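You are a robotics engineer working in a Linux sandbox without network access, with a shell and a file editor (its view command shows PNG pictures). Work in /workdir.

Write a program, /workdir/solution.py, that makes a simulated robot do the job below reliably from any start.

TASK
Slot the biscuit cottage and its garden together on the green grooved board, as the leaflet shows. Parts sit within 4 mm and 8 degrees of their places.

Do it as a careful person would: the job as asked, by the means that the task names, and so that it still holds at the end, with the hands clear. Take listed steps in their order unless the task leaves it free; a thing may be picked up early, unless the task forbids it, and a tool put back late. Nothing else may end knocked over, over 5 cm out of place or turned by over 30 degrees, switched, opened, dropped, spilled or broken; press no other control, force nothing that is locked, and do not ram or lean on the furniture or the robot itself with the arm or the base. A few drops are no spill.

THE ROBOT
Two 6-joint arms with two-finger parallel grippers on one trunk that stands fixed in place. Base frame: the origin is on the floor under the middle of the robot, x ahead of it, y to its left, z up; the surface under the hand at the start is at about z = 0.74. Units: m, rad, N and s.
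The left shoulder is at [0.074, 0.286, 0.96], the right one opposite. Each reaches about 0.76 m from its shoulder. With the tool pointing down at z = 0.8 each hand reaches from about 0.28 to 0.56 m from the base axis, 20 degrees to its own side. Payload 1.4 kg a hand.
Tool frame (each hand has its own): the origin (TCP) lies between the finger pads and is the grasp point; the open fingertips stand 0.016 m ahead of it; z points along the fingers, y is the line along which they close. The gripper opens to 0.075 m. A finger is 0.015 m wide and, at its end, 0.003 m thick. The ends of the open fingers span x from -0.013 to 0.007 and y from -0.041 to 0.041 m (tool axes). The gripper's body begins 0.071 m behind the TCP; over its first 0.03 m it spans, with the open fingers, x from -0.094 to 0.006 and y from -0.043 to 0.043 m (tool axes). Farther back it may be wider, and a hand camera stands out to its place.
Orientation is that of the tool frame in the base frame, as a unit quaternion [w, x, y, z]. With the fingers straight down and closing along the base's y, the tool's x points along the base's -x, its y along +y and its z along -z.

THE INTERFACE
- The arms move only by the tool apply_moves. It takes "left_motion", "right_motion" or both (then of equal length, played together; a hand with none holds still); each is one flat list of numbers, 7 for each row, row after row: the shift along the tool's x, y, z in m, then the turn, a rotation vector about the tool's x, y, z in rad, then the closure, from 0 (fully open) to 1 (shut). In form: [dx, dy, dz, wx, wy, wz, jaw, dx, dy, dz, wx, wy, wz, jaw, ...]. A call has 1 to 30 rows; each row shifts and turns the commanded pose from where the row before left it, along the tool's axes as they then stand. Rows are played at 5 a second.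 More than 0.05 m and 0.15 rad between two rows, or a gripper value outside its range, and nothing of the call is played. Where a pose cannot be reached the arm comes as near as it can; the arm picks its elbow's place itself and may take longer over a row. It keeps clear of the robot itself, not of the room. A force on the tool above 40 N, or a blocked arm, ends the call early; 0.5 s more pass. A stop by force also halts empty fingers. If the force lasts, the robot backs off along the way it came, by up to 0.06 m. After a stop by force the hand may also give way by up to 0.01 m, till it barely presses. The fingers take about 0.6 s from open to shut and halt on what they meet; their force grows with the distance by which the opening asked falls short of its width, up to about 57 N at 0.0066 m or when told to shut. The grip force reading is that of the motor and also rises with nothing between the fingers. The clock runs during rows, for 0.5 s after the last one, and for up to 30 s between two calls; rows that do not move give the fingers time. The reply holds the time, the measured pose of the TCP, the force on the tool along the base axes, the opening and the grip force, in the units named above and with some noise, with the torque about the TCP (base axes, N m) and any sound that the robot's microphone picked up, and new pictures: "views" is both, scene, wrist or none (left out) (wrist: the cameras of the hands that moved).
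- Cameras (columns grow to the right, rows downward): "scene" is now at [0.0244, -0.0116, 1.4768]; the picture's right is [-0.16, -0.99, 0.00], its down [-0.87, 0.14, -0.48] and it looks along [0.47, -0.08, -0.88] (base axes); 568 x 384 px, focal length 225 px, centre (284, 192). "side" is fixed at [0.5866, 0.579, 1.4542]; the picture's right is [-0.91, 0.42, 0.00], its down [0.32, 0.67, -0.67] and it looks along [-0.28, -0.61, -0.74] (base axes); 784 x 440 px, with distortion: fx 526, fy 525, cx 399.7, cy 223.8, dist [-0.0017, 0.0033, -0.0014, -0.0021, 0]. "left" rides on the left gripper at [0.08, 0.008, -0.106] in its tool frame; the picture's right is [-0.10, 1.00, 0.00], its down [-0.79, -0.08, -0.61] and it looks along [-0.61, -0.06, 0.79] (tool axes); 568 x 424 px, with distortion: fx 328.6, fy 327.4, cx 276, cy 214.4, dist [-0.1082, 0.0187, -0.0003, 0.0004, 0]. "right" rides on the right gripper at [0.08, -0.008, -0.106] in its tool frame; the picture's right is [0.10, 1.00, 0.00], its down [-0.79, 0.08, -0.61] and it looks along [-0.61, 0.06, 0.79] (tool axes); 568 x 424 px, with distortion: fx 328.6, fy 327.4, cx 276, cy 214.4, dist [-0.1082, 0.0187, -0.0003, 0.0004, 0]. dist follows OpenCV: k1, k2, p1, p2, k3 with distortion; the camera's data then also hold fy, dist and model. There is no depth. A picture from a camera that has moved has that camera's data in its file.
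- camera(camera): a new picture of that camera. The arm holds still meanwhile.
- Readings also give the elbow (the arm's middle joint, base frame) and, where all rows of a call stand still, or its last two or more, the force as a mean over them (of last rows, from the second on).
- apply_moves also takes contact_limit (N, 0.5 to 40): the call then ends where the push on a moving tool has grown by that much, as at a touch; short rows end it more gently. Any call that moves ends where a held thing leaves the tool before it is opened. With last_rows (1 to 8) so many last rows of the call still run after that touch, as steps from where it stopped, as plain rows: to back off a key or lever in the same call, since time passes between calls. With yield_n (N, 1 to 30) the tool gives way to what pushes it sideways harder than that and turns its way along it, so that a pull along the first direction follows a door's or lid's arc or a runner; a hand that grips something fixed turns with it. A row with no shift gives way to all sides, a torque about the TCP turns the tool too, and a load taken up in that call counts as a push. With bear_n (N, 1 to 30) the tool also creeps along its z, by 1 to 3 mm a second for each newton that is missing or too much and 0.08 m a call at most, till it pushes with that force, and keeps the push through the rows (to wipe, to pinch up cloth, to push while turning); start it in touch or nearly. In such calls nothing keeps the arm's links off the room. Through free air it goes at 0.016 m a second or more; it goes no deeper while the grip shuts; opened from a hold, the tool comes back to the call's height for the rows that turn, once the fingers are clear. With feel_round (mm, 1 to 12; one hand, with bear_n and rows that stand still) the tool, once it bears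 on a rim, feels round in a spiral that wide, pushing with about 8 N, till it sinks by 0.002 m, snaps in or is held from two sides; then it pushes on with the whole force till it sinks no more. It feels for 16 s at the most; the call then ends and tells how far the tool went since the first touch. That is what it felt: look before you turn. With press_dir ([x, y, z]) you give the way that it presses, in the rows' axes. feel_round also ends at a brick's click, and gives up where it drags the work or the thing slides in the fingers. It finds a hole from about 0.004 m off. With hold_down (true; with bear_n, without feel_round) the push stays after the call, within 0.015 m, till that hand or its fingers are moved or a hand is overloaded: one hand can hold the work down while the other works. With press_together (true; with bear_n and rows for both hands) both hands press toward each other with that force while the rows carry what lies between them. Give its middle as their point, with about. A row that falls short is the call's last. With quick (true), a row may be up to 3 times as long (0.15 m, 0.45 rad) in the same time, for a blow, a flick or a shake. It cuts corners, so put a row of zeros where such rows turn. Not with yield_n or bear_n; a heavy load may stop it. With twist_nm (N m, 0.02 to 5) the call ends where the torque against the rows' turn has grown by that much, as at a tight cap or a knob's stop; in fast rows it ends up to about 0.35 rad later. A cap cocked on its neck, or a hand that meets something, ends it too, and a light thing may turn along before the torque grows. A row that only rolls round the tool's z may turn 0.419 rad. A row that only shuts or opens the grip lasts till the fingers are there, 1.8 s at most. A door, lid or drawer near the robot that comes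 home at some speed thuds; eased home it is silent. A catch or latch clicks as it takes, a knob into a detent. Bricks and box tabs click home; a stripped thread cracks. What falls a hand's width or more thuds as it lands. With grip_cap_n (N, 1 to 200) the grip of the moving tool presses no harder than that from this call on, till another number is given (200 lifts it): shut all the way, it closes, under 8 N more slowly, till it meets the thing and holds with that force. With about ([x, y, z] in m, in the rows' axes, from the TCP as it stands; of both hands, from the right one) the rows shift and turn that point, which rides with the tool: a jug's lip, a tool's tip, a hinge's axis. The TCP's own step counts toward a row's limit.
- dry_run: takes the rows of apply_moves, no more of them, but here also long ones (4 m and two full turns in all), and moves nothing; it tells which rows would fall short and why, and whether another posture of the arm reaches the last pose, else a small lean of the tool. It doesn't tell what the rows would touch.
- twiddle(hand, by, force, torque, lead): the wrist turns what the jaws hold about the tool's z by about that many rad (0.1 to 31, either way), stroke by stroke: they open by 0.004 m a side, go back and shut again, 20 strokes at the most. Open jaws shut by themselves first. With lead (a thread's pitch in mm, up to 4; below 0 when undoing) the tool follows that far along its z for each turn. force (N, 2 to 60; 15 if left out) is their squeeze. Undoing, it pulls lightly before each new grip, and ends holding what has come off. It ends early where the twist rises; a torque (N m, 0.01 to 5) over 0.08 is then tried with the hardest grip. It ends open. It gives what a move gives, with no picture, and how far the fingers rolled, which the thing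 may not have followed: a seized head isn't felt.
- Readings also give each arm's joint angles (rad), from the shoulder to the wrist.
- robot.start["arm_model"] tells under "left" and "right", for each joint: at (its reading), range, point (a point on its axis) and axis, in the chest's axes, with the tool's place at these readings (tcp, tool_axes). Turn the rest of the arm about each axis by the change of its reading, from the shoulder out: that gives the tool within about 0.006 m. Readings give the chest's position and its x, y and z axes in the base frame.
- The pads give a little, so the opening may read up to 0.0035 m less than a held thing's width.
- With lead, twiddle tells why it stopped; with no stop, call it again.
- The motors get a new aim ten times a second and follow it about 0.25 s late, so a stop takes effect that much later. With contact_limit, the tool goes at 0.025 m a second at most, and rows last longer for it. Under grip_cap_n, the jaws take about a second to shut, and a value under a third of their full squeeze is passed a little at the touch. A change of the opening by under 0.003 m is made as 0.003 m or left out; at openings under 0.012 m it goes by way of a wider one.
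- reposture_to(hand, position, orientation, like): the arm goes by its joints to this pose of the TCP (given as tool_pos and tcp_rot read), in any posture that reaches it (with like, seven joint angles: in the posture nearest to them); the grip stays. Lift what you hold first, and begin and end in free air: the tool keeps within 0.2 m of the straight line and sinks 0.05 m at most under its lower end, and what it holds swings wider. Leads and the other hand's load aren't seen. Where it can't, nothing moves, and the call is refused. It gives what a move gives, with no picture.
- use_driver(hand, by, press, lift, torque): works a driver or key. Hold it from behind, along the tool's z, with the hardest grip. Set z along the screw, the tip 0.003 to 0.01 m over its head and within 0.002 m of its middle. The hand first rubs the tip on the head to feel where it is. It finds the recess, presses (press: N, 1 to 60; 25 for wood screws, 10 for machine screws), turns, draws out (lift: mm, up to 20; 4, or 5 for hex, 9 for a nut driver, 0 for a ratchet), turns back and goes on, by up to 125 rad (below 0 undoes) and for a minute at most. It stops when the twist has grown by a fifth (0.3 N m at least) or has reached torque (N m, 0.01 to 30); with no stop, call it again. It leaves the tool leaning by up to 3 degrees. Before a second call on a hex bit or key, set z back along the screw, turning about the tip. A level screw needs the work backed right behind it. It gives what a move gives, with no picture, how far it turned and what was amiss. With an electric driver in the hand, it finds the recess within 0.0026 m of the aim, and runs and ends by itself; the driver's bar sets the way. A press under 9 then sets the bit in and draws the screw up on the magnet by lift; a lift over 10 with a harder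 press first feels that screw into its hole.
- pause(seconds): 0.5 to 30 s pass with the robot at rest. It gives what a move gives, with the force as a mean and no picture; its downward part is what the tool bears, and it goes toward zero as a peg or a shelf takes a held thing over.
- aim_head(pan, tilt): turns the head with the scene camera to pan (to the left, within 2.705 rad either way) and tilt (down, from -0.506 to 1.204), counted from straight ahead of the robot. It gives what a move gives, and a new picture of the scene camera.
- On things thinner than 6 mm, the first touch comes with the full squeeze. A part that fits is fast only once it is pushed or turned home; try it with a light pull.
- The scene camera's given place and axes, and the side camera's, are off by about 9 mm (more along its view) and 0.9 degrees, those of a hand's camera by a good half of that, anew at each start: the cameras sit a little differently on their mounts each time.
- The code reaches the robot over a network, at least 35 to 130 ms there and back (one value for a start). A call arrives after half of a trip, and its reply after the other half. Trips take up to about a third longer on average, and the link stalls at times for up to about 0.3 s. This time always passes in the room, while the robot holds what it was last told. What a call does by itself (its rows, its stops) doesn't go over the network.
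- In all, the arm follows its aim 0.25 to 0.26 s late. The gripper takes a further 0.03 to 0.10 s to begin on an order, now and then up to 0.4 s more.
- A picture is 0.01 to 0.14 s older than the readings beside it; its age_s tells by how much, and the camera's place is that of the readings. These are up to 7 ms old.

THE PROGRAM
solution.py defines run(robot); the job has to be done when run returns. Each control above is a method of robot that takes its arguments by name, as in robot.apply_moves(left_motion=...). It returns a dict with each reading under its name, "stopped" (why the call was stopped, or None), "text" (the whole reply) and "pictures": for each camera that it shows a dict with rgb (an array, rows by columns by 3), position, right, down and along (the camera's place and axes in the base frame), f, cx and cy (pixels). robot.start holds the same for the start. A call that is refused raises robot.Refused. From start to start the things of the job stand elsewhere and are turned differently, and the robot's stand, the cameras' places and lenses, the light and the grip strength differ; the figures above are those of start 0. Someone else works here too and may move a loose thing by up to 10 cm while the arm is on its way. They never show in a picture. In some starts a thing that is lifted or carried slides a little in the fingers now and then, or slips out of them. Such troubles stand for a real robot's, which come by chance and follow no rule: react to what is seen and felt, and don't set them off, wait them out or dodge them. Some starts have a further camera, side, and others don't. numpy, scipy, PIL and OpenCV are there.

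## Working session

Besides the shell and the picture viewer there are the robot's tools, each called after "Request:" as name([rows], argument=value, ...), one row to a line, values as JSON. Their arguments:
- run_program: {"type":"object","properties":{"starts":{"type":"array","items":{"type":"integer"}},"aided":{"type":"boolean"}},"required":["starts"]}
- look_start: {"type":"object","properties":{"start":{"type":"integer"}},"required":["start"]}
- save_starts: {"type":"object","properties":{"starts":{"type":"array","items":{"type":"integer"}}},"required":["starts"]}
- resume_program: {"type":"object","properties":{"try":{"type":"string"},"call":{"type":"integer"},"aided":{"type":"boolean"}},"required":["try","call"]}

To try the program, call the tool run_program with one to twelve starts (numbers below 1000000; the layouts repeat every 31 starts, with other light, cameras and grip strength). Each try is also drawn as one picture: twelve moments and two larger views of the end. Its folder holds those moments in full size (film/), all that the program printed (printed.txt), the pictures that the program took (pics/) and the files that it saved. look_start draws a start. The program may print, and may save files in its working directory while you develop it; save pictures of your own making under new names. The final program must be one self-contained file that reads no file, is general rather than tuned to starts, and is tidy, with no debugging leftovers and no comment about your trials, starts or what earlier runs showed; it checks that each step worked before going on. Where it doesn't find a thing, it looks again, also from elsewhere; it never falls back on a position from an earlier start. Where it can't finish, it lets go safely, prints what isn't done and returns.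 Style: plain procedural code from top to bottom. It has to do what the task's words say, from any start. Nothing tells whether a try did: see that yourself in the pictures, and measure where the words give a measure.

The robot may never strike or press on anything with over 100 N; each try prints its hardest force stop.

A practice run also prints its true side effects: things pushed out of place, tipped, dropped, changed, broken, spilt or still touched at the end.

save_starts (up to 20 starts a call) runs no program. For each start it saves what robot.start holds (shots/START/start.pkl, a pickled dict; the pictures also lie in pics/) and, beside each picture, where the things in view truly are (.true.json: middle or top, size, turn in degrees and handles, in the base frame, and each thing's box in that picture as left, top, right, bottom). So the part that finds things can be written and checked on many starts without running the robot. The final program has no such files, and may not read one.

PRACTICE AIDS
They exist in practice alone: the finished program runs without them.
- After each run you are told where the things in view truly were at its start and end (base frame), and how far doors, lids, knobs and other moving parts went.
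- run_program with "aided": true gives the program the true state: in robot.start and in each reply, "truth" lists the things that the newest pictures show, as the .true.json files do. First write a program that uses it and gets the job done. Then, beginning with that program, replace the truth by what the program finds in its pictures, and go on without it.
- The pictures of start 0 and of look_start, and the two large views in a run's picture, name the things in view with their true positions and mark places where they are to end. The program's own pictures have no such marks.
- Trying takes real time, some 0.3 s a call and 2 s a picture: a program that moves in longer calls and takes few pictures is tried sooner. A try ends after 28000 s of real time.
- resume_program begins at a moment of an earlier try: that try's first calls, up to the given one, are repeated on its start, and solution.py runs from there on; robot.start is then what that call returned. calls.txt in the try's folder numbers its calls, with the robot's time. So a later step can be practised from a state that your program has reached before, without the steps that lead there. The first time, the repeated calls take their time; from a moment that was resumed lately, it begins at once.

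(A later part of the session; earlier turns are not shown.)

```bash
cd /workdir && cat src/f_world.py src/g_plan.py
```

```text
# ---------------------------------------------------------------- what is where (a Kalman filter)
# Each thing (shoulders and cameras too) has a pose in its parent's frame and six unknowns: the error
# of that pose. Each arm has twelve more: the lasting errors of its joint readings, and their play.

def spread(x, y, z, roll, pitch, yaw):
    """A covariance from uncertainties in mm and degrees."""
    return np.diag(np.square([x * MM, y * MM, z * MM, roll * DEG, pitch * DEG, yaw * DEG]))


def on_table(shift_mm, turn_deg):
    return spread(shift_mm, shift_mm, 0.01, 0.01, 0.01, turn_deg)


JOINT_ERROR, JOINT_PLAY, TOOL_ERROR = 0.045, 0.0025, 4 * MM
SHOULDER_ERROR = spread(15, 15, 15, 1e-4, 1e-4, 1e-4)
MOUNT_ERROR = spread(3, 4, 6, 0.35, 0.35, 0.35)
HEAD_ERROR = spread(8, 8, 10, 0.7, 0.7, 0.7)
FIT_ERROR = spread(0.15, 0.15, 0.15, 0.07, 0.07, 0.07)
EDGE_ON_ERROR = spread(3, 0, 3, 0, 3, 0)
SIZE_ERROR = 0.003
GROOVE_PLAY = spread(0.8, 0.4, 0.15, 0.5, 0.15, 0.4)
GOOD_SHARE, CLEARLY_BETTER = 0.45, 1.28
ENOUGH = (0.7, 0.5, 0.0)


def reset_unknowns(world, name, cov):
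    if name not in world["slots"]:
        world["slots"][name] = slice(len(world["cov"]), len(world["cov"]) + 6)
        world["cov"] = np.pad(world["cov"], (0, 6))
    slot = world["slots"][name]
    world["cov"][slot, :] = world["cov"][:, slot] = 0
    world["cov"][slot, slot] = cov


def put(world, name, kind, parent, local, cov):
    world["things"][name] = {"kind": kind, "parent": parent, "local": local}
    reset_unknowns(world, name, cov)


def loosen(world, name, cov):
    slot = world["slots"][name]
    world["cov"][slot, slot] += cov


def read_pose(reading, hand):
    w, x, y, z = reading[hand + "_tcp_rot"]
    pose = shift(*reading[hand + "_tool_pos"])
    pose[:3, :3] = Rotation.from_quat([x, y, z, w]).as_matrix()
    return pose


def joint_bias(world, hand):
    return world["bias"][hand + " error"] + world["bias"][hand + " play"]


def shoulder_of(world, hand):
    return world["things"][hand + " shoulder"]["local"]


def true_joints(world, hand):
    return world["joints"][hand] + joint_bias(world, hand)


def take_reading(world, reading):
    """Notes where the arms are; a joint that has moved has taken up its play anew."""
    world["reading"] = reading
    for hand in HANDS:
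        joints = joints_for(SHOULDER[hand], read_pose(reading, hand))
        kept = np.exp(-np.abs(joints - world["joints"].get(hand, joints)) / 0.02)
        world["joints"][hand] = joints
        slot = world["slots"][hand + " play"]
        world["bias"][hand + " play"] *= kept
        world["cov"][slot, :] *= kept[:, None]
        world["cov"][:, slot] *= kept
        world["cov"][slot, slot] += np.diag((1 - kept ** 2) * JOINT_PLAY ** 2)


def new_world(robot):
    """The arms as they read at the start: their joints may be well off, but the tools lie near where they read."""
    world = {"robot": robot, "things": {}, "slots": {}, "cov": np.zeros((0, 0)), "bias": {}, "joints": {},
             "aim": {}, "jaw": {}, "lens": {}, "random": np.random.default_rng(0), "failed": [], "drawn in": False,
             "corners": np.array([(0.45, -0.33, TABLE_Z), (0.45, 0.2, TABLE_Z)]), "wall": -1.0, "leaflet": -1.0}
    for hand in HANDS:
        for name, sigma in ((hand + " error", JOINT_ERROR), (hand + " play", JOINT_PLAY)):
            world["bias"][name] = np.zeros(6)
            reset_unknowns(world, name, np.eye(6) * sigma ** 2)
        put(world, hand + " shoulder", None, None, SHOULDER[hand], SHOULDER_ERROR)
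        world["aim"][hand], world["jaw"][hand] = read_pose(robot.start, hand), 0.0
        picture = robot.start["pictures"].get(hand) or robot.camera(camera=hand)["pictures"][hand]
        world["lens"][hand] = make_view(picture)
        put(world, hand + " camera", None, hand, inv(world["aim"][hand]) @ camera_pose(picture), MOUNT_ERROR)
    take_reading(world, robot.start)
    for hand in HANDS:
        rates = rates_of(world, hand, pose_of(world, hand))[:3]
        both = world["cov"] @ rates.T
        world["cov"] -= both @ np.linalg.solve(rates @ both + np.eye(3) * TOOL_ERROR ** 2, both.T)
    return world


def pose_of(world, name):
    if name is None:
        return np.eye(4)
    if name in HANDS:
        return links_at(shoulder_of(world, name), true_joints(world, name))[-1]
    thing = world["things"][name]
    return pose_of(world, thing["parent"]) @ thing["local"]


def rates_of(world, name, frame):
    """How a thing moves, in this frame, with each of the filter's unknowns."""
    rates = np.zeros((6, len(world["cov"])))
    while name in world["things"]:
        rates[:, world["slots"][name]] = adjoint(inv(frame) @ pose_of(world, name))
        name = world["things"][name]["parent"]
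    if name in HANDS:
        links = links_at(shoulder_of(world, name), true_joints(world, name))
        rates[:, world["slots"][name + " shoulder"]] = adjoint(inv(frame) @ shoulder_of(world, name))
        screws = np.transpose([adjoint(inv(frame) @ link)[:, 3 + axis] for link, axis in zip(links, JOINT_AXES)])
        rates[:, world["slots"][name + " error"]] = rates[:, world["slots"][name + " play"]] = screws
    return rates


def children(world, parent):
    return [name for name, thing in world["things"].items() if thing["parent"] == parent and thing["kind"]]


def bodies_of(world, names):
    return [{"pose": pose_of(world, name), "solids": SHAPES[world["things"][name]["kind"]]} for name in names]


def all_but(world, names):
    return [name for name, thing in world["things"].items() if thing["kind"] and name not in names]


def arm_now(world, hand):
    return arm_bodies(shoulder_of(world, hand), true_joints(world, hand), world["reading"][hand + "_grip_width"] + MM)


def occluders(world, camera, names):
    """Everything but these things that may stand in the camera's way."""
    bodies = bodies_of(world, all_but(world, names))
    for hand in HANDS:
        bodies += arm_now(world, hand)[:3 if camera == hand + " camera" else None]
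    return bodies


def own_axes(world, name, cov):
    """A covariance in a thing's own axes, from one given at the tool that holds it, or else in the room's axes."""
    parent, pose = world["things"][name]["parent"], pose_of(world, name)
    turned = adjoint(inv(pose) @ (pose_of(world, parent) if parent in HANDS else shift(*pose[:3, 3])))
    return turned @ cov @ turned.T


def showing(world, name):
    """What a thing is known by: itself and what stands on it, but a white rack on the white mat by its parts alone."""
    return [name] * (name not in RACK_GROOVES) + children(world, name) or [name]


def track(world, view, name, slacks=()):
    """Matches a thing to the picture and, if it fits, learns from that.

    Each slack is a way in which the thing may have been displaced; one is taken only if it fits far
    better, and none for a biscuit seen edge on. Returns the share of edges that match, or None where
    the thing is out of sight."""
    view["pose"], frame, group = pose_of(world, view["camera"]), pose_of(world, name), showing(world, name)
    movers, others = bodies_of(world, group), occluders(world, view["camera"], group)
    rates = rates_of(world, name, frame) - rates_of(world, view["camera"], frame)
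    sight = carry(inv(frame), view["pose"][:3, 3])
    known = rates @ world["cov"] @ rates.T + FIT_ERROR
    known[:3, :3] += np.outer(sight, sight) * SIZE_ERROR ** 2
    if world["things"][name]["kind"] in HALF_OUTLINES and abs(unit(sight)[1]) < 0.3:
        known, slacks = known + EDGE_ON_ERROR, ()
    best = None
    for slack, enough in zip([np.zeros((6, 6))] + [own_axes(world, name, slack) for slack in slacks], ENOUGH):
        result = fit(view, movers, others, frame, known + slack)
        if result and (best is None or result["share"] > CLEARLY_BETTER * best["share"]):
            best = dict(result, slack=slack)
        if best and best["share"] > enough:
            break
    if best is None or best["count"] < 12:
        return None
    if best["share"] >= GOOD_SHARE:
        loosen(world, name, best["slack"])
        prior = known + best["slack"]
        gain = world["cov"] @ rates.T @ np.linalg.inv(prior)
        world["cov"] -= gain @ (prior - best["cov"]) @ gain.T
        change = gain @ best["six"]
        for key, slot in world["slots"].items():
            if key in world["bias"]:
                world["bias"][key] += change[slot]
            elif key in world["things"]:
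                world["things"][key]["local"] = world["things"][key]["local"] @ from_six(change[slot])
    return best["share"]


def put_rack(world, rack, pose, cov):
    put(world, rack, rack, None, pose, cov)
    for number, (kind, x, y, heading) in enumerate(RACK_GROOVES[rack]):
        put(world, f"{kind} {number + 1}", kind, rack, spot(x, y, RACK_TOP, heading), GROOVE_PLAY)


# ---------------------------------------------------------------- keeping clear

ARM_PADS = np.concatenate([np.full(len(solid["skin"]), solid["pad"])
                           for body in arm_bodies(np.eye(4), np.zeros(6), 0) for solid in body["solids"]])
HAND_POINTS = len(skin_of(arm_bodies(np.eye(4), np.zeros(6), 0)[:4]))
UP = np.array([0.0, 0.0, 1.0])
FAR, ROBOT_FRONT = 0.04, 0.115


def other(hand):
    return HANDS[1 - HANDS.index(hand)]


def mark_room(world):
    """Boxes to keep out of: the table, the robot's plate and mast, the wall, and what may stand left of and behind the kit."""
    points = np.r_[world["corners"], skin_of(bodies_of(world, ["board", *RACK_GROOVES]))]
    points = points[points[:, 2] > TABLE_Z / 2]
    world["corners"] = np.array([points.min(0), points.max(0)])
    back, left = world["corners"][1, :2] + (0.015, 0.04)
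    world["room"] = np.array(
        [[(-1, -1, 0), (2, 1, TABLE_Z - 0.008)], [(-1, -0.45, 0.797), (0.168, 0.45, 0.854)],
         [(-1, -0.05, 0), (0.01, 0.05, 2)], [(-1, -2, 0), (2, world["wall"] - 2 * MM, 2)],
         [(0.15, left, 0), (2, 1, TABLE_Z + 0.02)], [(pose_of(world, "house rack")[0, 3] - 0.09, left + 0.025, 0), (2, 1, 0.9)]]
        + [[(back + 0.4 * height, world["leaflet"], 0), (2, 1, TABLE_Z + height + 0.06)] for height in np.arange(0, 0.25, 0.03)])


def surroundings(world, without, arms=()):
    """What a hand has to keep clear of: the room, all things but those named, and these bodies of the other arm."""
    return {"things": cKDTree(skin_of(bodies_of(world, all_but(world, without))), balanced_tree=False),
            "room": world["room"], "arm": cKDTree(skin_of(arms) if arms else [(9, 9, 9)])}


def gap(around, points, pads):
    """The least distance of these padded points from the surroundings, up to FAR."""
    low, high, least = points.min(0) - FAR, points.max(0) + FAR, FAR
    for tree, margin in ((around["things"], 0.0), (around["arm"], 0.02)):
        limit = least + margin + pads
        near = ((points > tree.mins - limit[:, None]) & (points < tree.maxes + limit[:, None])).all(1)
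        if near.any():
            away = tree.query(points[near], eps=0.1, distance_upper_bound=limit[near].max())[0]
            least = min(least, (away - pads[near]).min() - margin)
    for box in around["room"][((around["room"][:, 0] < high) & (around["room"][:, 1] > low)).all(1)]:
        outside = points - np.clip(points, *box)
        least = min(least, np.sqrt(np.einsum("ij,ij->i", outside, outside).min()))
    return least


def arm_gap(around, shoulder, joints, opening, held=np.zeros((0, 3)), every=1):
    """The room round the arm and round these points that its tool holds."""
    arm = arm_bodies(shoulder, joints, opening)
    skin = skin_of(arm)
    return min(skin[:HAND_POINTS, 0].min() - ROBOT_FRONT,
               gap(around, np.r_[skin[::every], carry(arm[2]["pose"], held)], np.r_[ARM_PADS[::every], np.zeros(len(held))]))


def strain(world, hand, tool):
    """The cost of a tool pose near the arm's limits; infinite beyond them."""
    joints = joints_for(shoulder_of(world, hand), tool) - joint_bias(world, hand)
    spare = leeway(joints)
    return 6 * max(0.0, 0.16 - spare) + 2 * max(0.0, 1.0 - joints[2]) if spare > 0.04 else np.inf


# ---------------------------------------------------------------- choosing a grip

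# Where the fingers may close on two edges of a biscuit: the frame of the touch, the width (mm) and the cost.
# A wall is held between its slots, a gable between its peg and the lower side of a tab.
EDGE_GRIPS = {kind: [(shift(z=z * MM), width, cost) for z, width, cost in grips] for kind, grips in {
    "wall": [(57, 60.8, 0.5)], "cleft tree": [(58, 43, 0), (36, 58, 0.1)], "pointed tree": [(58, 43, 0), (36, 58, 0.2)],
    "toadstool": [(25, 44, 0)], "frog": [(38, 42, 0)], "gate": [(27, 44, 0), (33, 44, 0.3)],
    "fence": [(25, 68, 0), (31, 68, 0.3)]}.items()}
EDGE_GRIPS["gable"] = [(shift(z=100 * MM) @ turn(y=side * SLOPE) @ spot(side * 18.5, 0, 10.5, 0), 62, 0) for side in (-1, 1)]
# x and z (mm) of spots where they may pinch its faces, and the cost: the gripper cannot shut softly on so thin a thing.
FACE_GRIPS = {
    "wall": [(0, 50, 1.0), (18, 50, 1.1), (47, 48, 1.6)], "gable": [(0, 86, 1.0), (22, 76, 1.2), (45, 55, 1.7)],
    "cleft tree": [(11, 58, 1.0), (19, 42, 1.2)], "pointed tree": [(17, 47, 1.2), (22, 32, 1.4)],
    "toadstool": [(0, 39, 1.0)], "frog": [(0, 42, 1.0)], "gate": [(0, 37, 1.0)], "fence": [(0, 30, 1.0), (17, 30, 1.2)],
}
# How far above its place (mm) a part first meets what takes it.
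ENTRY = {"gable": 60, "pointed tree": 72, "roof": 13, "gumdrop": 10}
HOVER = 9 * MM
DETOUR = 1.5


def grip_at(tool, width, cost, spare=40, askew=0.0):
    """A grip: the tool's pose in the part's frame, the width held, the room for a finger, how far off level it closes."""
    return {"tool": tool, "width": width * MM, "cost": cost, "spare": spare * MM, "askew": askew}


def grips_for(kind):
    """The ways to hold a part. A gumdrop by the wall or far away can only be pinched askew, to fetch it."""
    grips = []
    for lean in np.arange(-70, 71, 7) * DEG:
        tool, cost, dip = turn(y=lean) @ DOWN, 0.8 * lean ** 2, abs(np.sin(lean))
        for touch, width, extra in EDGE_GRIPS.get(kind, []):
            grips.append(grip_at(touch @ spot(0, 0, 3 * dip * (kind == "gable"), 90) @ tool @ shift(z=-6 * MM),
                                 width, cost + extra, 2.4 if kind == "wall" else 40))
        for x, z, extra in FACE_GRIPS.get(kind, []):
            grips += [grip_at(spot(side * x, 0, z, 0) @ tool, 8, cost + extra) for side in (-1, 1)[not x:]]
        if kind == "roof" and abs(lean) < 50 * DEG:
            grips += [grip_at(spot(x, 0, 0.5 + 6.5 * dip, 0) @ tool @ shift(z=-FINGERTIP), 58, 2 * cost + abs(x) / 40)
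                      for x in (-14, 0, 14)]
        if kind == "gumdrop" and -57 * DEG < lean < 36 * DEG:
            grips.append(grip_at(shift(z=9.5 * MM) @ tool @ shift(z=(7 - 4 * dip) * MM - FINGERTIP), 24, cost, 6))
            grips += [grip_at(shift(z=(12.5 + 3 * dip) * MM) @ turn(x=askew) @ tool @ shift(z=(4 - dip) * MM - FINGERTIP),
                              24, cost + 1, 3.5, askew) for askew in (-27 * DEG, 27 * DEG)]
    part, palm = cKDTree(SKINS[kind]), skin_of([{"pose": np.eye(4), "solids": PALM + HAND_CAMERA}])
    return [grip for grip in grips if part.query(carry(grip["tool"], palm))[0].min() > 10 * MM]


GRIPS = {kind: grips_for(kind) for kind in ORDER}


def likenesses(kind):
    """The turns that leave a part looking the same."""
    count = 24 if kind == "gumdrop" else 2
    return [turn(z=2 * np.pi * i / count) for i in range(count)]


def opening_for(grip, spare):
    """The fingers' opening with this much to spare on either side, as far as there is room for it."""
    return min(grip["width"] + 2 * min(spare, grip["spare"]), FULL_OPENING)


def way_out(pose):
    """The direction in which a part leaves the seat that it has in this pose."""
    return pose[:3, 2] if pose[2, 2] > 0.7 else UP


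def seat_at(parent, local, entry, cost=0.0, tilt=np.eye(4), name=None):
    """A seat that a part meets entry above it; it is let go there, displaced by tilt."""
    return {"parent": parent, "local": local, "entry": entry, "cost": cost, "tilt": tilt, "name": name}


def seats_for(kind, place):
    """Where the hand needs it, a roof is hooked over its tabs too flat, or a foot set in its groove askew."""
    if kind == "roof":
        hinge = shift(y=29 * MM)
        tilts = [(6 * angle, hinge @ turn(x=-angle) @ inv(hinge)) for angle in np.array([0, 9, 17, 24]) * DEG]
    else:
        angles = (0,) if kind in ENTRY else (0, -4, 4, -7, 7)
        tilts = [(abs(angle) / 4, shift(z=abs(angle) * MM / 4) @ turn(x=angle * DEG)) for angle in angles]
    return [seat_at("board", place, ENTRY.get(kind, RAIL) * MM, cost, tilt) for cost, tilt in tilts]


def stations(world, hand, grip, kind, seats):
    """Each way in which the hand reaches one of these seats with this grip, cheapest first."""
    found = []
    for seat in seats:
        pose = pose_of(world, seat["parent"]) @ seat["local"]
        for likeness in () if grip["askew"] and seat["parent"] else likenesses(kind):
            low = pose @ seat["tilt"] @ likeness @ grip["tool"]
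            high = shift(*way_out(pose) * (seat["entry"] + HOVER)) @ low
            cost = strain(world, hand, low)
            cost = max(cost, strain(world, hand, high)) if np.isfinite(cost) else cost
            if np.isfinite(cost):
                found.append(dict(seat, likeness=likeness, tools=(low, high), cost=cost + seat["cost"]))
    return sorted(found, key=lambda station: station["cost"])


def best_station(around, shoulder, found, opening, budget):
    """The cheapest of these stations once the room round the hand is counted in."""
    best = None
    for station in found:
        if station["cost"] >= budget:
            break
        room = min(arm_gap(around[station["name"]], shoulder, joints_for(shoulder, tool), opening)
                   for tool in station["tools"])
        cost = station["cost"] + (max(0.0, 8 * MM - room) / (5 * MM)) ** 2
        if room > 1.5 * MM and cost < budget:
            best, budget = dict(station, cost=cost), cost
    return best


def plan_move(world, kind, sources, targets):
    """The best hand and grip for taking a part from one of the sources to one of the targets; None if there is none."""
    options = []
    for hand in HANDS:
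        for grip in GRIPS[kind]:
            picks = stations(world, hand, grip, kind, sources)
            places = picks and stations(world, hand, grip, kind, targets)
            if places:
                grip = dict(grip, cost=grip["cost"] + sum(
                    failed["hand"] == hand and np.trace(inv(failed["grip"]["tool"]) @ grip["tool"]) > 3.9
                    for failed in world["failed"]))
                options.append((grip["cost"] + picks[0]["cost"] + places[0]["cost"], hand, grip, picks, places))
    around = {seat["name"]: surroundings(world, [seat["name"]]) for seat in sources}
    best = {"cost": np.inf}
    for least, hand, grip, picks, places in sorted(options, key=lambda option: option[0]):
        if least >= best["cost"]:
            break
        budget, shoulder = best["cost"] - grip["cost"], shoulder_of(world, hand)
        pick = best_station(around, shoulder, picks, opening_for(grip, 8 * MM), budget - places[0]["cost"])
        place = pick and best_station({None: around[pick["name"]]}, shoulder, places, opening_for(grip, 4 * MM),
                                      budget - pick["cost"])
        if place:
            best = {"cost": grip["cost"] + pick["cost"] + place["cost"], "hand": hand, "grip": grip,
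                    "pick": pick, "place": place, "targets": targets}
    return best if "hand" in best else None


def resting_seats(world, kind, names):
    """Where a part may wait for a second grip: in a free groove or, a flat one, on a free spot of the table."""
    if kind in GROOVE_LENGTH:
        seats = [seat_at(parent, spot(x, y, top, heading), RAIL * MM)
                 for parent, top, grooves in [("board", LAWN_TOP, BOARD_GROOVES),
                                              *((rack, RACK_TOP, RACK_GROOVES[rack]) for rack in RACK_GROOVES)]
                 for owner, x, y, heading in grooves if GROOVE_LENGTH[owner] > GROOVE_LENGTH[kind] - 4]
    else:
        seats = [seat_at(None, shift(x, y, TABLE_Z) @ turn(z=heading * DEG), 0.0)
                 for x in (0.26, 0.32, 0.38) for y in np.arange(-0.24, 0.25, 0.04)
                 for heading in ((0, 45, 90, 135) if kind == "roof" else (0,))]
    around = surroundings(world, [])
    skin = SKINS[kind][SKINS[kind][:, 2] > (RAIL + 8) * MM] if kind in GROOVE_LENGTH else SKINS[kind]
    return [seat for seat in seats
            if around["things"].query(carry(pose_of(world, seat["parent"]) @ seat["local"], skin))[0].min() > 7 * MM]


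def plan_route(world, kind, names, place):
    """The next move toward filling this place with one of these parts: straight there, or to a resting seat."""
    sources = [seat_at(world["things"][name]["parent"], world["things"][name]["local"], RAIL * MM, name=name)
               for name in names]
    best = plan_move(world, kind, sources, seats_for(kind, place))
    if best is None or best["cost"] > 2 * DETOUR:
        rests = []
        for seat in resting_seats(world, kind, names):
            onward = plan_move(world, kind, [seat], seats_for(kind, place))
            if onward:
                rests.append(dict(seat, cost=onward["cost"] + DETOUR))
        first = plan_move(world, kind, sources, rests)
        if first and (best is None or first["cost"] < best["cost"]):
            best = first
    return best
```

```bash
cd /workdir && cat src/h_move.py src/i_look.py
```

```text
# ---------------------------------------------------------------- moving

PARK = {hand: joints_for(SHOULDER[hand], shift(0.33, y, 1.15) @ turn(y=-1.0) @ DOWN)
        for hand, y in zip(HANDS, (0.33, -0.31))}
LEVERS = np.array([0.5, 0.5, 0.45, 0.3, 0.22, 0.13])
MOST_LEAD = 14 * MM


def as_read(world, hand, joints):
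    """The pose that the tool reads when the joints truly stand at these angles."""
    return links_at(SHOULDER[hand], joints - joint_bias(world, hand))[-1]


def lead_of(world, hand):
    """How far the commanded pose lies from where the tool has come to rest, in the tool's axes."""
    return to_six(inv(read_pose(world["reading"], hand)) @ world["aim"][hand])


def between(start, end, step):
    six = to_six(inv(start) @ end)
    count = int(np.ceil(max(np.linalg.norm(six[:3]) / step, np.linalg.norm(six[3:]) / min(0.145, 5 * step), 1)))
    return [start @ from_six(six * (i + 1) / count) for i in range(count)]


def play(world, hand, aims, step=0.03, **options):
    """Leads the commanded pose through these aims and lets the arm come to rest; False where it was cut short."""
    poses = [world["aim"][hand]]
    for aim in aims:
        poses += between(poses[-1], aim, step)
    rows = [[*to_six(inv(a) @ b), world["jaw"][hand]] for a, b in zip(poses, poses[1:] + poses[-1:])]
    for first in range(0, len(rows), 30):
        reply = world["robot"].apply_moves(**{hand + "_motion": np.ravel(rows[first:first + 30]).tolist()}, **options)
        take_reading(world, reply)
        if reply["stopped"] or "out of reach" in reply["text"]:
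            world["aim"][hand] = read_pose(reply, hand)
            return False
    world["aim"][hand] = poses[-1]
    return True


def set_opening(world, hand, opening):
    world["jaw"][hand] = float(np.clip(1 - opening / FULL_OPENING, 0, 1))


def shortened(vector, most):
    return vector * min(1, most / (np.linalg.norm(vector) + 1e-9))


def glide(world, hand, goal, step=6 * MM):
    """Goes straight to this tool pose, keeping the lead that the joints' friction needs but no more."""
    lead, axes = lead_of(world, hand), read_pose(world["reading"], hand)[:3, :3]
    ahead = axes @ lead[:3]
    ahead = np.r_[shortened(ahead[:2], 4.5 * MM), shortened(ahead[2:], 7 * MM)]
    lead = np.r_[ahead @ axes, shortened(lead[3:], 1.5 * DEG)]
    joints = np.clip(joints_for(shoulder_of(world, hand), goal) - joint_bias(world, hand), JOINT_LOW, JOINT_HIGH)
    return play(world, hand, [links_at(SHOULDER[hand], joints)[-1] @ from_six(lead)], step)


def reach(world, hand, goal, tolerance, tries=4):
    """Glides to this tool pose until the readings agree; False if it is held up.

    The tolerance is one length, or three in the tool's axes."""
    for _ in range(tries):
        miss = to_six(inv(goal) @ pose_of(world, hand))
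        if (np.abs(miss[:3]) < tolerance).all() and np.abs(miss[3:]).max() < 1.5 * DEG:
            break
        if not glide(world, hand, goal) or np.linalg.norm(lead_of(world, hand)[:3]) > MOST_LEAD:
            return False
    return True


def relax(world, hand):
    """Takes the push off the tool."""
    play(world, hand, [read_pose(world["reading"], hand)])


def sway(world, hand, first, second):
    """Leads the tool twice round the ellipse with these half axes, while its push stays."""
    points = [np.sin(angle) * first + np.cos(angle) * second for angle in np.arange(25) * np.pi / 6]
    return play(world, hand, [shift(*point) @ world["aim"][hand] for point in points] + [world["aim"][hand]])


def lifted(shoulder, joints, height):
    """The joints with the tool raised by this much, and drawn in as far as the reach demands."""
    tool = links_at(shoulder, joints)[-1]
    inward = unit((shoulder - tool)[:3, 3] * (1, 1, 0))
    for back in np.arange(0, 0.17, 0.02) if height else ():
        joints = joints_for(shoulder, shift(*(UP * height + inward * back)) @ tool)
        joints = np.clip(joints, JOINT_LOW + 0.12, JOINT_HIGH - 0.12)
        if joints[2] > 0.65:
            break
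    return joints


def joint_line(start, end, step):
    count = int(np.ceil(np.linalg.norm((end - start) * LEVERS) / step + 1e-6))
    return [start + (end - start) * (i + 1) / count for i in range(count)]


def room_along(world, around, hand, start, end, opening, floor):
    """The least room round the arm and what it holds on this line of joints; it stops looking below floor."""
    held = carry(inv(pose_of(world, hand)), np.r_[np.zeros((0, 3)), *(
        skin_of(bodies_of(world, [name]))[::4] for name in children(world, hand))])
    room, line = FAR, joint_line(start, end, 0.022)
    for joints in line[::4] + line[2::4] + line[1::2]:
        room = min(room, arm_gap(around, shoulder_of(world, hand), joints, opening, held, 2))
        if room <= floor:
            break
    return room


def find_path(world, hand, goal, opening, arms):
    """Up, across and down again, no higher than it takes: the corners in joints, and the room they leave."""
    around = surroundings(world, children(world, hand), arms)
    ends = []
    for joints in (true_joints(world, hand), goal):
        floor = min(room_along(world, around, hand, joints, joints, opening, -1), 8 * MM) - 3 * MM
        vias = {height: lifted(shoulder_of(world, hand), joints, height) for height in (0, 0.025, 0.05, 0.085, 0.12, 0.17)}
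        ends.append([])
        for height, via in vias.items():
            if room_along(world, around, hand, ends[-1][-1][1] if ends[-1] else via, via, opening, floor) <= floor:
                break
            ends[-1].append((height, via))
    paths = [(a + b, [first, last]) for a, first in ends[0] for b, last in ends[1]]
    paths += [(1 + a + b, [first, PARK[hand], last]) for a, first in ends[0][-2:] for b, last in ends[1][-2:]]
    best, most = None, 0.0
    for _, vias in sorted(paths, key=lambda path: path[0]):
        room = min(room_along(world, around, hand, a, b, opening, most + 2 * MM) for a, b in zip(vias, vias[1:]))
        if room > most + 2 * MM:
            best, most = vias + [goal], room
        if most > 28 * MM:
            break
    return best, most


def travel(world, hand, goal, opening=None):
    """Takes the arm through free air to these joint angles; an empty other hand makes way if need be."""
    width = max(opening or 0, world["reading"][hand + "_grip_width"])
    path, room = find_path(world, hand, goal, width, arm_now(world, other(hand)))
    apart = cKDTree(skin_of(arm_now(world, other(hand)))).query(skin_of(arm_bodies(shoulder_of(world, hand), goal, width)))
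    crowded = (room < 20 * MM or apart[0].min() < 60 * MM) and goal is not PARK[hand]
    if crowded and not children(world, other(hand)) and not parked(world, other(hand)):
        park(world, other(hand))
        path, room = find_path(world, hand, goal, width, arm_now(world, other(hand)))
    if room < 5 * MM:
        return False
    if opening is not None:
        set_opening(world, hand, opening)
    if np.linalg.norm(lead_of(world, hand)[:3]) > MOST_LEAD:
        world["aim"][hand] = read_pose(world["reading"], hand)
    line = [true_joints(world, hand)]
    for corner, step in zip(path, (0.025, *[0.05] * (len(path) - 2), 0.02)):
        if np.abs(corner - line[-1]).max() > 1e-3:
            line += joint_line(line[-1], corner, step) + [corner]
    return play(world, hand, [as_read(world, hand, joints) for joints in line[1:]], 0.048)


def parked(world, hand):
    return np.abs(true_joints(world, hand) - PARK[hand]).max() < 0.15


def park(world, hand):
    return parked(world, hand) or travel(world, hand, PARK[hand])


# ---------------------------------------------------------------- looking for things

NUDGED = (on_table(3, 2), on_table(10, 7))
UNSETTLED = (spread(3, 3, 5, 5, 5, 4),)
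CELL = 3 * MM
NOWHERE = shift(0.4, 0, 0)
HEAD_SQUARES = [(0.42, y) for y in (-0.32, 0, 0.32)], 0.24


def look(world, camera):
    """A new view from this camera."""
    view = make_view(world["robot"].camera(camera=camera)["pictures"][camera])
    view["camera"] = camera + " camera"
    if view["camera"] not in world["things"]:
        put(world, view["camera"], None, None, view["pose"], HEAD_ERROR)
    view["pose"] = pose_of(world, view["camera"])
    return view


def painted(view, bodies, points):
    """The colour, as its difference from the mat's, that the bodies show toward each of these points."""
    eye = view["pose"][:3, 3]
    paint = cast(bodies, eye, unit(points.reshape(-1, 3) - eye))[1].reshape(points.shape[:2])
    return tones(RGB)[paint, 1:] - tones(RGB[PAINT["mat"]])[1:], paint


def level_grid(middle, half, z):
    line = np.arange(-round(half / CELL), round(half / CELL) + 1) * CELL
    return np.stack(np.meshgrid(middle[0] + line, middle[1] + line, [z], indexing="ij"), -1)[:, :, 0]


def unexplained(world, view, names, grid):
    """The picture's colours on this grid, blank wherever things other than those named account for them."""
    expected, paint = painted(view, occluders(world, view["camera"], names), grid)
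    pixels = project(view, grid.reshape(-1, 3)).reshape(*grid.shape[:2], 2)
    seen = sample(view["tones"], pixels)[..., 1:]
    shown = in_picture(view, pixels, 1) & (paint != PAINT["finger"])
    whites = view["tones"][(view["tones"][..., 0] > np.median(view["tones"][..., 0]))
                           & (np.abs(view["tones"][..., 1:]).max(-1) < 0.2)]
    seen = seen - (np.median(whites[:, 1:], axis=0) if len(whites) else 0)
    for number in np.unique(paint):
        colour = (tones(RGB[number]) - tones(RGB[PAINT["mat"]]))[1:]
        share = np.clip(seen @ colour / (colour @ colour + 1e-6), 0, 1.3)
        alike = np.linalg.norm(seen - share[..., None] * colour, axis=-1) < 0.06 + 0.18 * np.linalg.norm(colour)
        shown &= ~(alike & (cv2.dilate((paint == number).astype(np.uint8), np.ones((5, 5))) > 0))
    return (seen * shown[..., None]).astype(np.float32)


def sightings(world, view, name, rest, middle, half):
    """The likeliest poses of a thing that lies as rest does, near middle; best first, each with its score."""
    names = [name, *children(world, name)]
    bodies = [dict(body, pose=inv(pose_of(world, name)) @ body["pose"]) for body in bodies_of(world, names)]
    skin = carry(rest, skin_of(bodies[name in RACK_GROOVES:]))
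    radius, level = np.linalg.norm(skin[:, :2], axis=1).max() + 0.01, TABLE_Z + skin[:, 2].mean()
    patch = level_grid(middle, radius, level)
    seen = unexplained(world, view, names, level_grid(middle, half + radius, level))
    kind = world["things"][name]["kind"]
    found = []
    for heading in np.arange(0, {"gumdrop": 1, "roof": 180}.get(kind, 360), 6 if radius > 0.09 else 10) * DEG:
        pose = shift(*middle[:2], TABLE_Z) @ turn(z=heading) @ rest
        colours, _ = painted(view, [dict(body, pose=pose @ body["pose"]) for body in bodies], patch)
        colours = cv2.GaussianBlur(colours, (0, 0), 0.8)
        mask = cv2.dilate((np.abs(colours).max(-1) > 0.1).astype(np.float32), np.ones((7, 7)))
        score = 2 * cv2.matchTemplate(seen, colours, cv2.TM_CCORR) / (
            cv2.matchTemplate((seen ** 2).sum(-1), mask, cv2.TM_CCORR) + (colours ** 2).sum() + 1e-6)
        for cell in np.argwhere((score == cv2.dilate(score, np.ones((9, 9)))) & (score > 0.3)):
            found.append((score[tuple(cell)], shift(*(cell - (np.array(score.shape) - 1) / 2) * CELL) @ pose))
    return sorted(found, key=lambda sighting: -sighting[0])


def greenness(world, view, xs, ys):
    """How green the table's plane looks on this grid; masked where it is hidden."""
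    grid = np.stack(np.meshgrid(xs, ys, [TABLE_Z], indexing="ij"), -1)[:, :, 0]
    pixels = project(view, grid.reshape(-1, 3)).reshape(*grid.shape[:2], 2)
    hidden = painted(view, occluders(world, view["camera"], []), grid)[1] != PAINT["mat"]
    hidden = cv2.dilate(hidden.astype(np.uint8), np.ones((3, 21))) | ~in_picture(view, pixels, 1)
    return np.ma.array(-sample(view["tones"], pixels)[..., 1], mask=hidden)


def measure_room(world, view):
    """Finds the wall, where the green table ends on the right, and how far to the right the leaflet stands behind the kit."""
    view["pose"], ys = pose_of(world, view["camera"]), np.arange(-0.64, 0.1, MM)
    green = greenness(world, view, np.arange(0.3, 0.7, 0.01), ys)
    rise = np.convolve(np.diff(green).filled(0).mean(0), np.hanning(15), "same")
    edge = rise[:np.searchsorted(ys, -0.38)].argmax()
    grey, mint = green[:, edge - 15:edge - 8].mean(), green[:, edge + 8:edge + 15].mean()
    mark_room(world)
    behind = greenness(world, view, world["corners"][1, 0] + np.arange(0.08, 0.15, 0.01), ys)
    white = np.convolve((np.abs(behind - grey) < (mint - grey) / 2).filled(False).mean(0), np.ones(16) / 16, "same")
    world["wall"], world["leaflet"] = ys[edge], ys[edge + 20 + (white[edge + 20:] > 0.4).argmax()] - 0.01
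    mark_room(world)


def distinct(found, count):
    """The first few of these sightings that differ in place or heading."""
    kept = []
    for score, pose in sorted(found, key=lambda sighting: -sighting[0]):
        if all(np.linalg.norm(pose[:3, 3] - k[:3, 3]) > 0.02 or pose[:3, 0] @ k[:3, 0] < 0.8 for _, k in kept):
            kept.append((score, pose))
    return kept[:count]


def viewpoints(world, hand, point, distances, elevations, count=600):
    """Random reachable joint angles at which the hand's camera has this point in the clear part of its picture."""
    random, mount = world["random"], world["things"][hand + " camera"]["local"]
    bearing = np.arctan2(*(point - SHOULDER[hand][:3, 3])[1::-1])
    for _ in range(count):
        sight = turn(z=bearing + random.uniform(-1.9, 1.9)) @ turn(y=np.pi / 2 + random.uniform(*elevations) * DEG)
        camera = (shift(*point) @ sight @ shift(z=-random.uniform(*distances)) @ turn(z=random.uniform(-np.pi, np.pi))
                  @ turn(x=-random.uniform(6, 20) * DEG))
        if strain(world, hand, camera @ inv(mount)) < 0.3:
            yield joints_for(shoulder_of(world, hand), camera @ inv(mount)), camera


def watch(world, hand, names, distances=(0.2, 0.36), elevations=(20, 60), unlike=None):
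    """Moves this hand to where its camera sees the most of these things, and otherwise than from the point unlike."""
    if children(world, hand):
        return False
    movers = bodies_of(world, names)
    around = surroundings(world, [], arm_now(world, other(hand)))
    others = bodies_of(world, all_but(world, names)) + arm_now(world, other(hand))
    shoulder, middle, choices = shoulder_of(world, hand), skin_of(movers).mean(0), []
    for joints, camera in viewpoints(world, hand, middle, distances, elevations, 3000):
        if arm_gap(around, shoulder, joints, FULL_OPENING) > 20 * MM:
            edges = visible_edges(dict(world["lens"][hand], pose=camera), movers,
                                  others + arm_bodies(shoulder, joints, FULL_OPENING)[:3])
            sight = unit(middle - camera[:3, 3])
            score = edges["weight"].sum() / np.sqrt(np.linalg.norm(middle - camera[:3, 3])) if edges else 0
            if world["things"][names[0]]["kind"] in (*HALF_OUTLINES, "roof"):
                score *= 0.3 + abs(sight @ (movers[0]["pose"] @ movers[0]["solids"][0]["frame"])[:3, 2])
            if unlike is not None:
                score *= 0.2 + np.linalg.norm(np.cross(sight, unit(middle - unlike)))
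            choices.append((score, joints))
        if len(choices) == 20:
            break
    choices.sort(key=lambda choice: -choice[0])
    return any(score > 0 and travel(world, hand, joints, FULL_OPENING) for score, joints in choices[:10])


def fits(share):
    return share is not None and share >= GOOD_SHARE


def missing(world, name):
    return pose_of(world, name)[2, 3] < TABLE_Z / 2


def nearest_first(point):
    return HANDS if point[1] > -0.02 else HANDS[::-1]


def confirm(world, view, name):
    """Tracks what a thing stands on and then the thing itself; the share of its edges that match."""
    parent = world["things"][name]["parent"]
    if parent:
        track(world, view, parent, NUDGED)
    return track(world, view, name, UNSETTLED if parent else NUDGED)


def inspect(world, name):
    """Takes a close look at a thing, if need be with each hand; True if it is there."""
    return any(watch(world, hand, showing(world, name), (0.2, 0.28), (35, 80))
               and fits(confirm(world, look(world, hand), name))
               for hand in nearest_first(pose_of(world, name)[:3, 3]))


def lay_down(world, name, pose):
    """Notes a thing as lying free on the table at about this pose."""
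    world["things"][name].update(parent=None, local=pose)
    reset_unknowns(world, name, own_axes(world, name, on_table(5, 4)))


def resting_pose(kind):
    return shift(z=4 * MM) @ UPRIGHT @ shift(z=-SKINS[kind][:, 2].mean()) if kind in HALF_OUTLINES else np.eye(4)


def table_sightings(world, view, name, middles, half):
    rest = resting_pose(world["things"][name]["kind"])
    return distinct([sighting for middle in middles for sighting in sightings(world, view, name, rest, middle, half)], 2)


def outlooks(world, near):
    """Views of the table, each with the middles and half width of the squares that it shows.

    The head's comes first, then the hands', beginning near this point."""
    for hand in HANDS:
        park(world, hand)
    yield look(world, "scene"), *HEAD_SQUARES
    spots = sorted((np.array((x, y, TABLE_Z)) for x in (0.3, 0.5) for y in (-0.33, -0.11, 0.11, 0.33)),
                   key=lambda point: np.linalg.norm(point - near))
    for point in [np.r_[near[:2], TABLE_Z]] * 2 + spots:
        for hand in nearest_first(point):
            around = surroundings(world, [], arm_now(world, other(hand)))
            clear = (joints for joints, _ in viewpoints(world, hand, point, (0.3, 0.38), (55, 90))
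                     if arm_gap(around, shoulder_of(world, hand), joints, FULL_OPENING) == FAR)
            joints = None if children(world, hand) else next(clear, None)
            if joints is not None and travel(world, hand, joints, FULL_OPENING):
                yield look(world, hand), [point], 0.14
                break


def seek(world, name):
    """Searches the table for a thing that is not where it was; True once a close look has confirmed it."""
    near = pose_of(world, name)[:3, 3]
    lay_down(world, name, NOWHERE)
    for view, middles, half in outlooks(world, near):
        for _, pose in table_sightings(world, view, name, middles, half):
            lay_down(world, name, pose)
            track(world, view, name)
            if inspect(world, name):
                mark_room(world)
                return True
            lay_down(world, name, NOWHERE)
    return False


def calibrate(world, hand):
    """Learns the arm's errors from views of the board in widely differing postures; True if enough of them fit."""
    around = surroundings(world, [], arm_now(world, other(hand)))
    choices = [joints for joints, _ in viewpoints(world, hand, pose_of(world, "board")[:3, 3], (0.22, 0.3), (45, 90))
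               if arm_gap(around, shoulder_of(world, hand), joints, FULL_OPENING) > 0.035]
    postures, learned = [], 0
    while choices and len(postures) < 5:
        postures.append(max(choices, key=lambda joints: min(np.linalg.norm(joints - p) for p in postures or [PARK[hand]])))
    for joints in sorted(postures, key=lambda joints: joints[5]):
        if travel(world, hand, joints, FULL_OPENING):
            if not (fits(track(world, look(world, hand), "board")) or seek(world, "board")):
                return False
            learned += 1
    return learned >= 3


def survey(world):
    """Finds the kit from the head, and with the board learns how the arms and their cameras truly stand."""
    put(world, "board", "board", None, NOWHERE, on_table(5, 4))
    for rack in RACK_GROOVES:
        put_rack(world, rack, NOWHERE, on_table(5, 4))
    for kind in ("roof", "gumdrop"):
        for number in (1, 2):
            put(world, f"{kind} {number}", kind, None, NOWHERE, on_table(5, 4))
    mark_room(world)
    for hand in HANDS:
        park(world, hand)
    world["robot"].aim_head(pan=0.0, tilt=1.05)
    view = look(world, "scene")
    for name in children(world, None):
        for _, pose in table_sightings(world, view, name, *HEAD_SQUARES)[:1]:
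            lay_down(world, name, pose)
            track(world, view, name)
    mark_room(world)
    if missing(world, "board") and not seek(world, "board"):
        return False
    if not all(calibrate(world, hand) and park(world, hand) for hand in HANDS):
        return False
    found = all(inspect(world, name) or seek(world, name) for name in children(world, None)[1:])
    mark_room(world)
    return found
```

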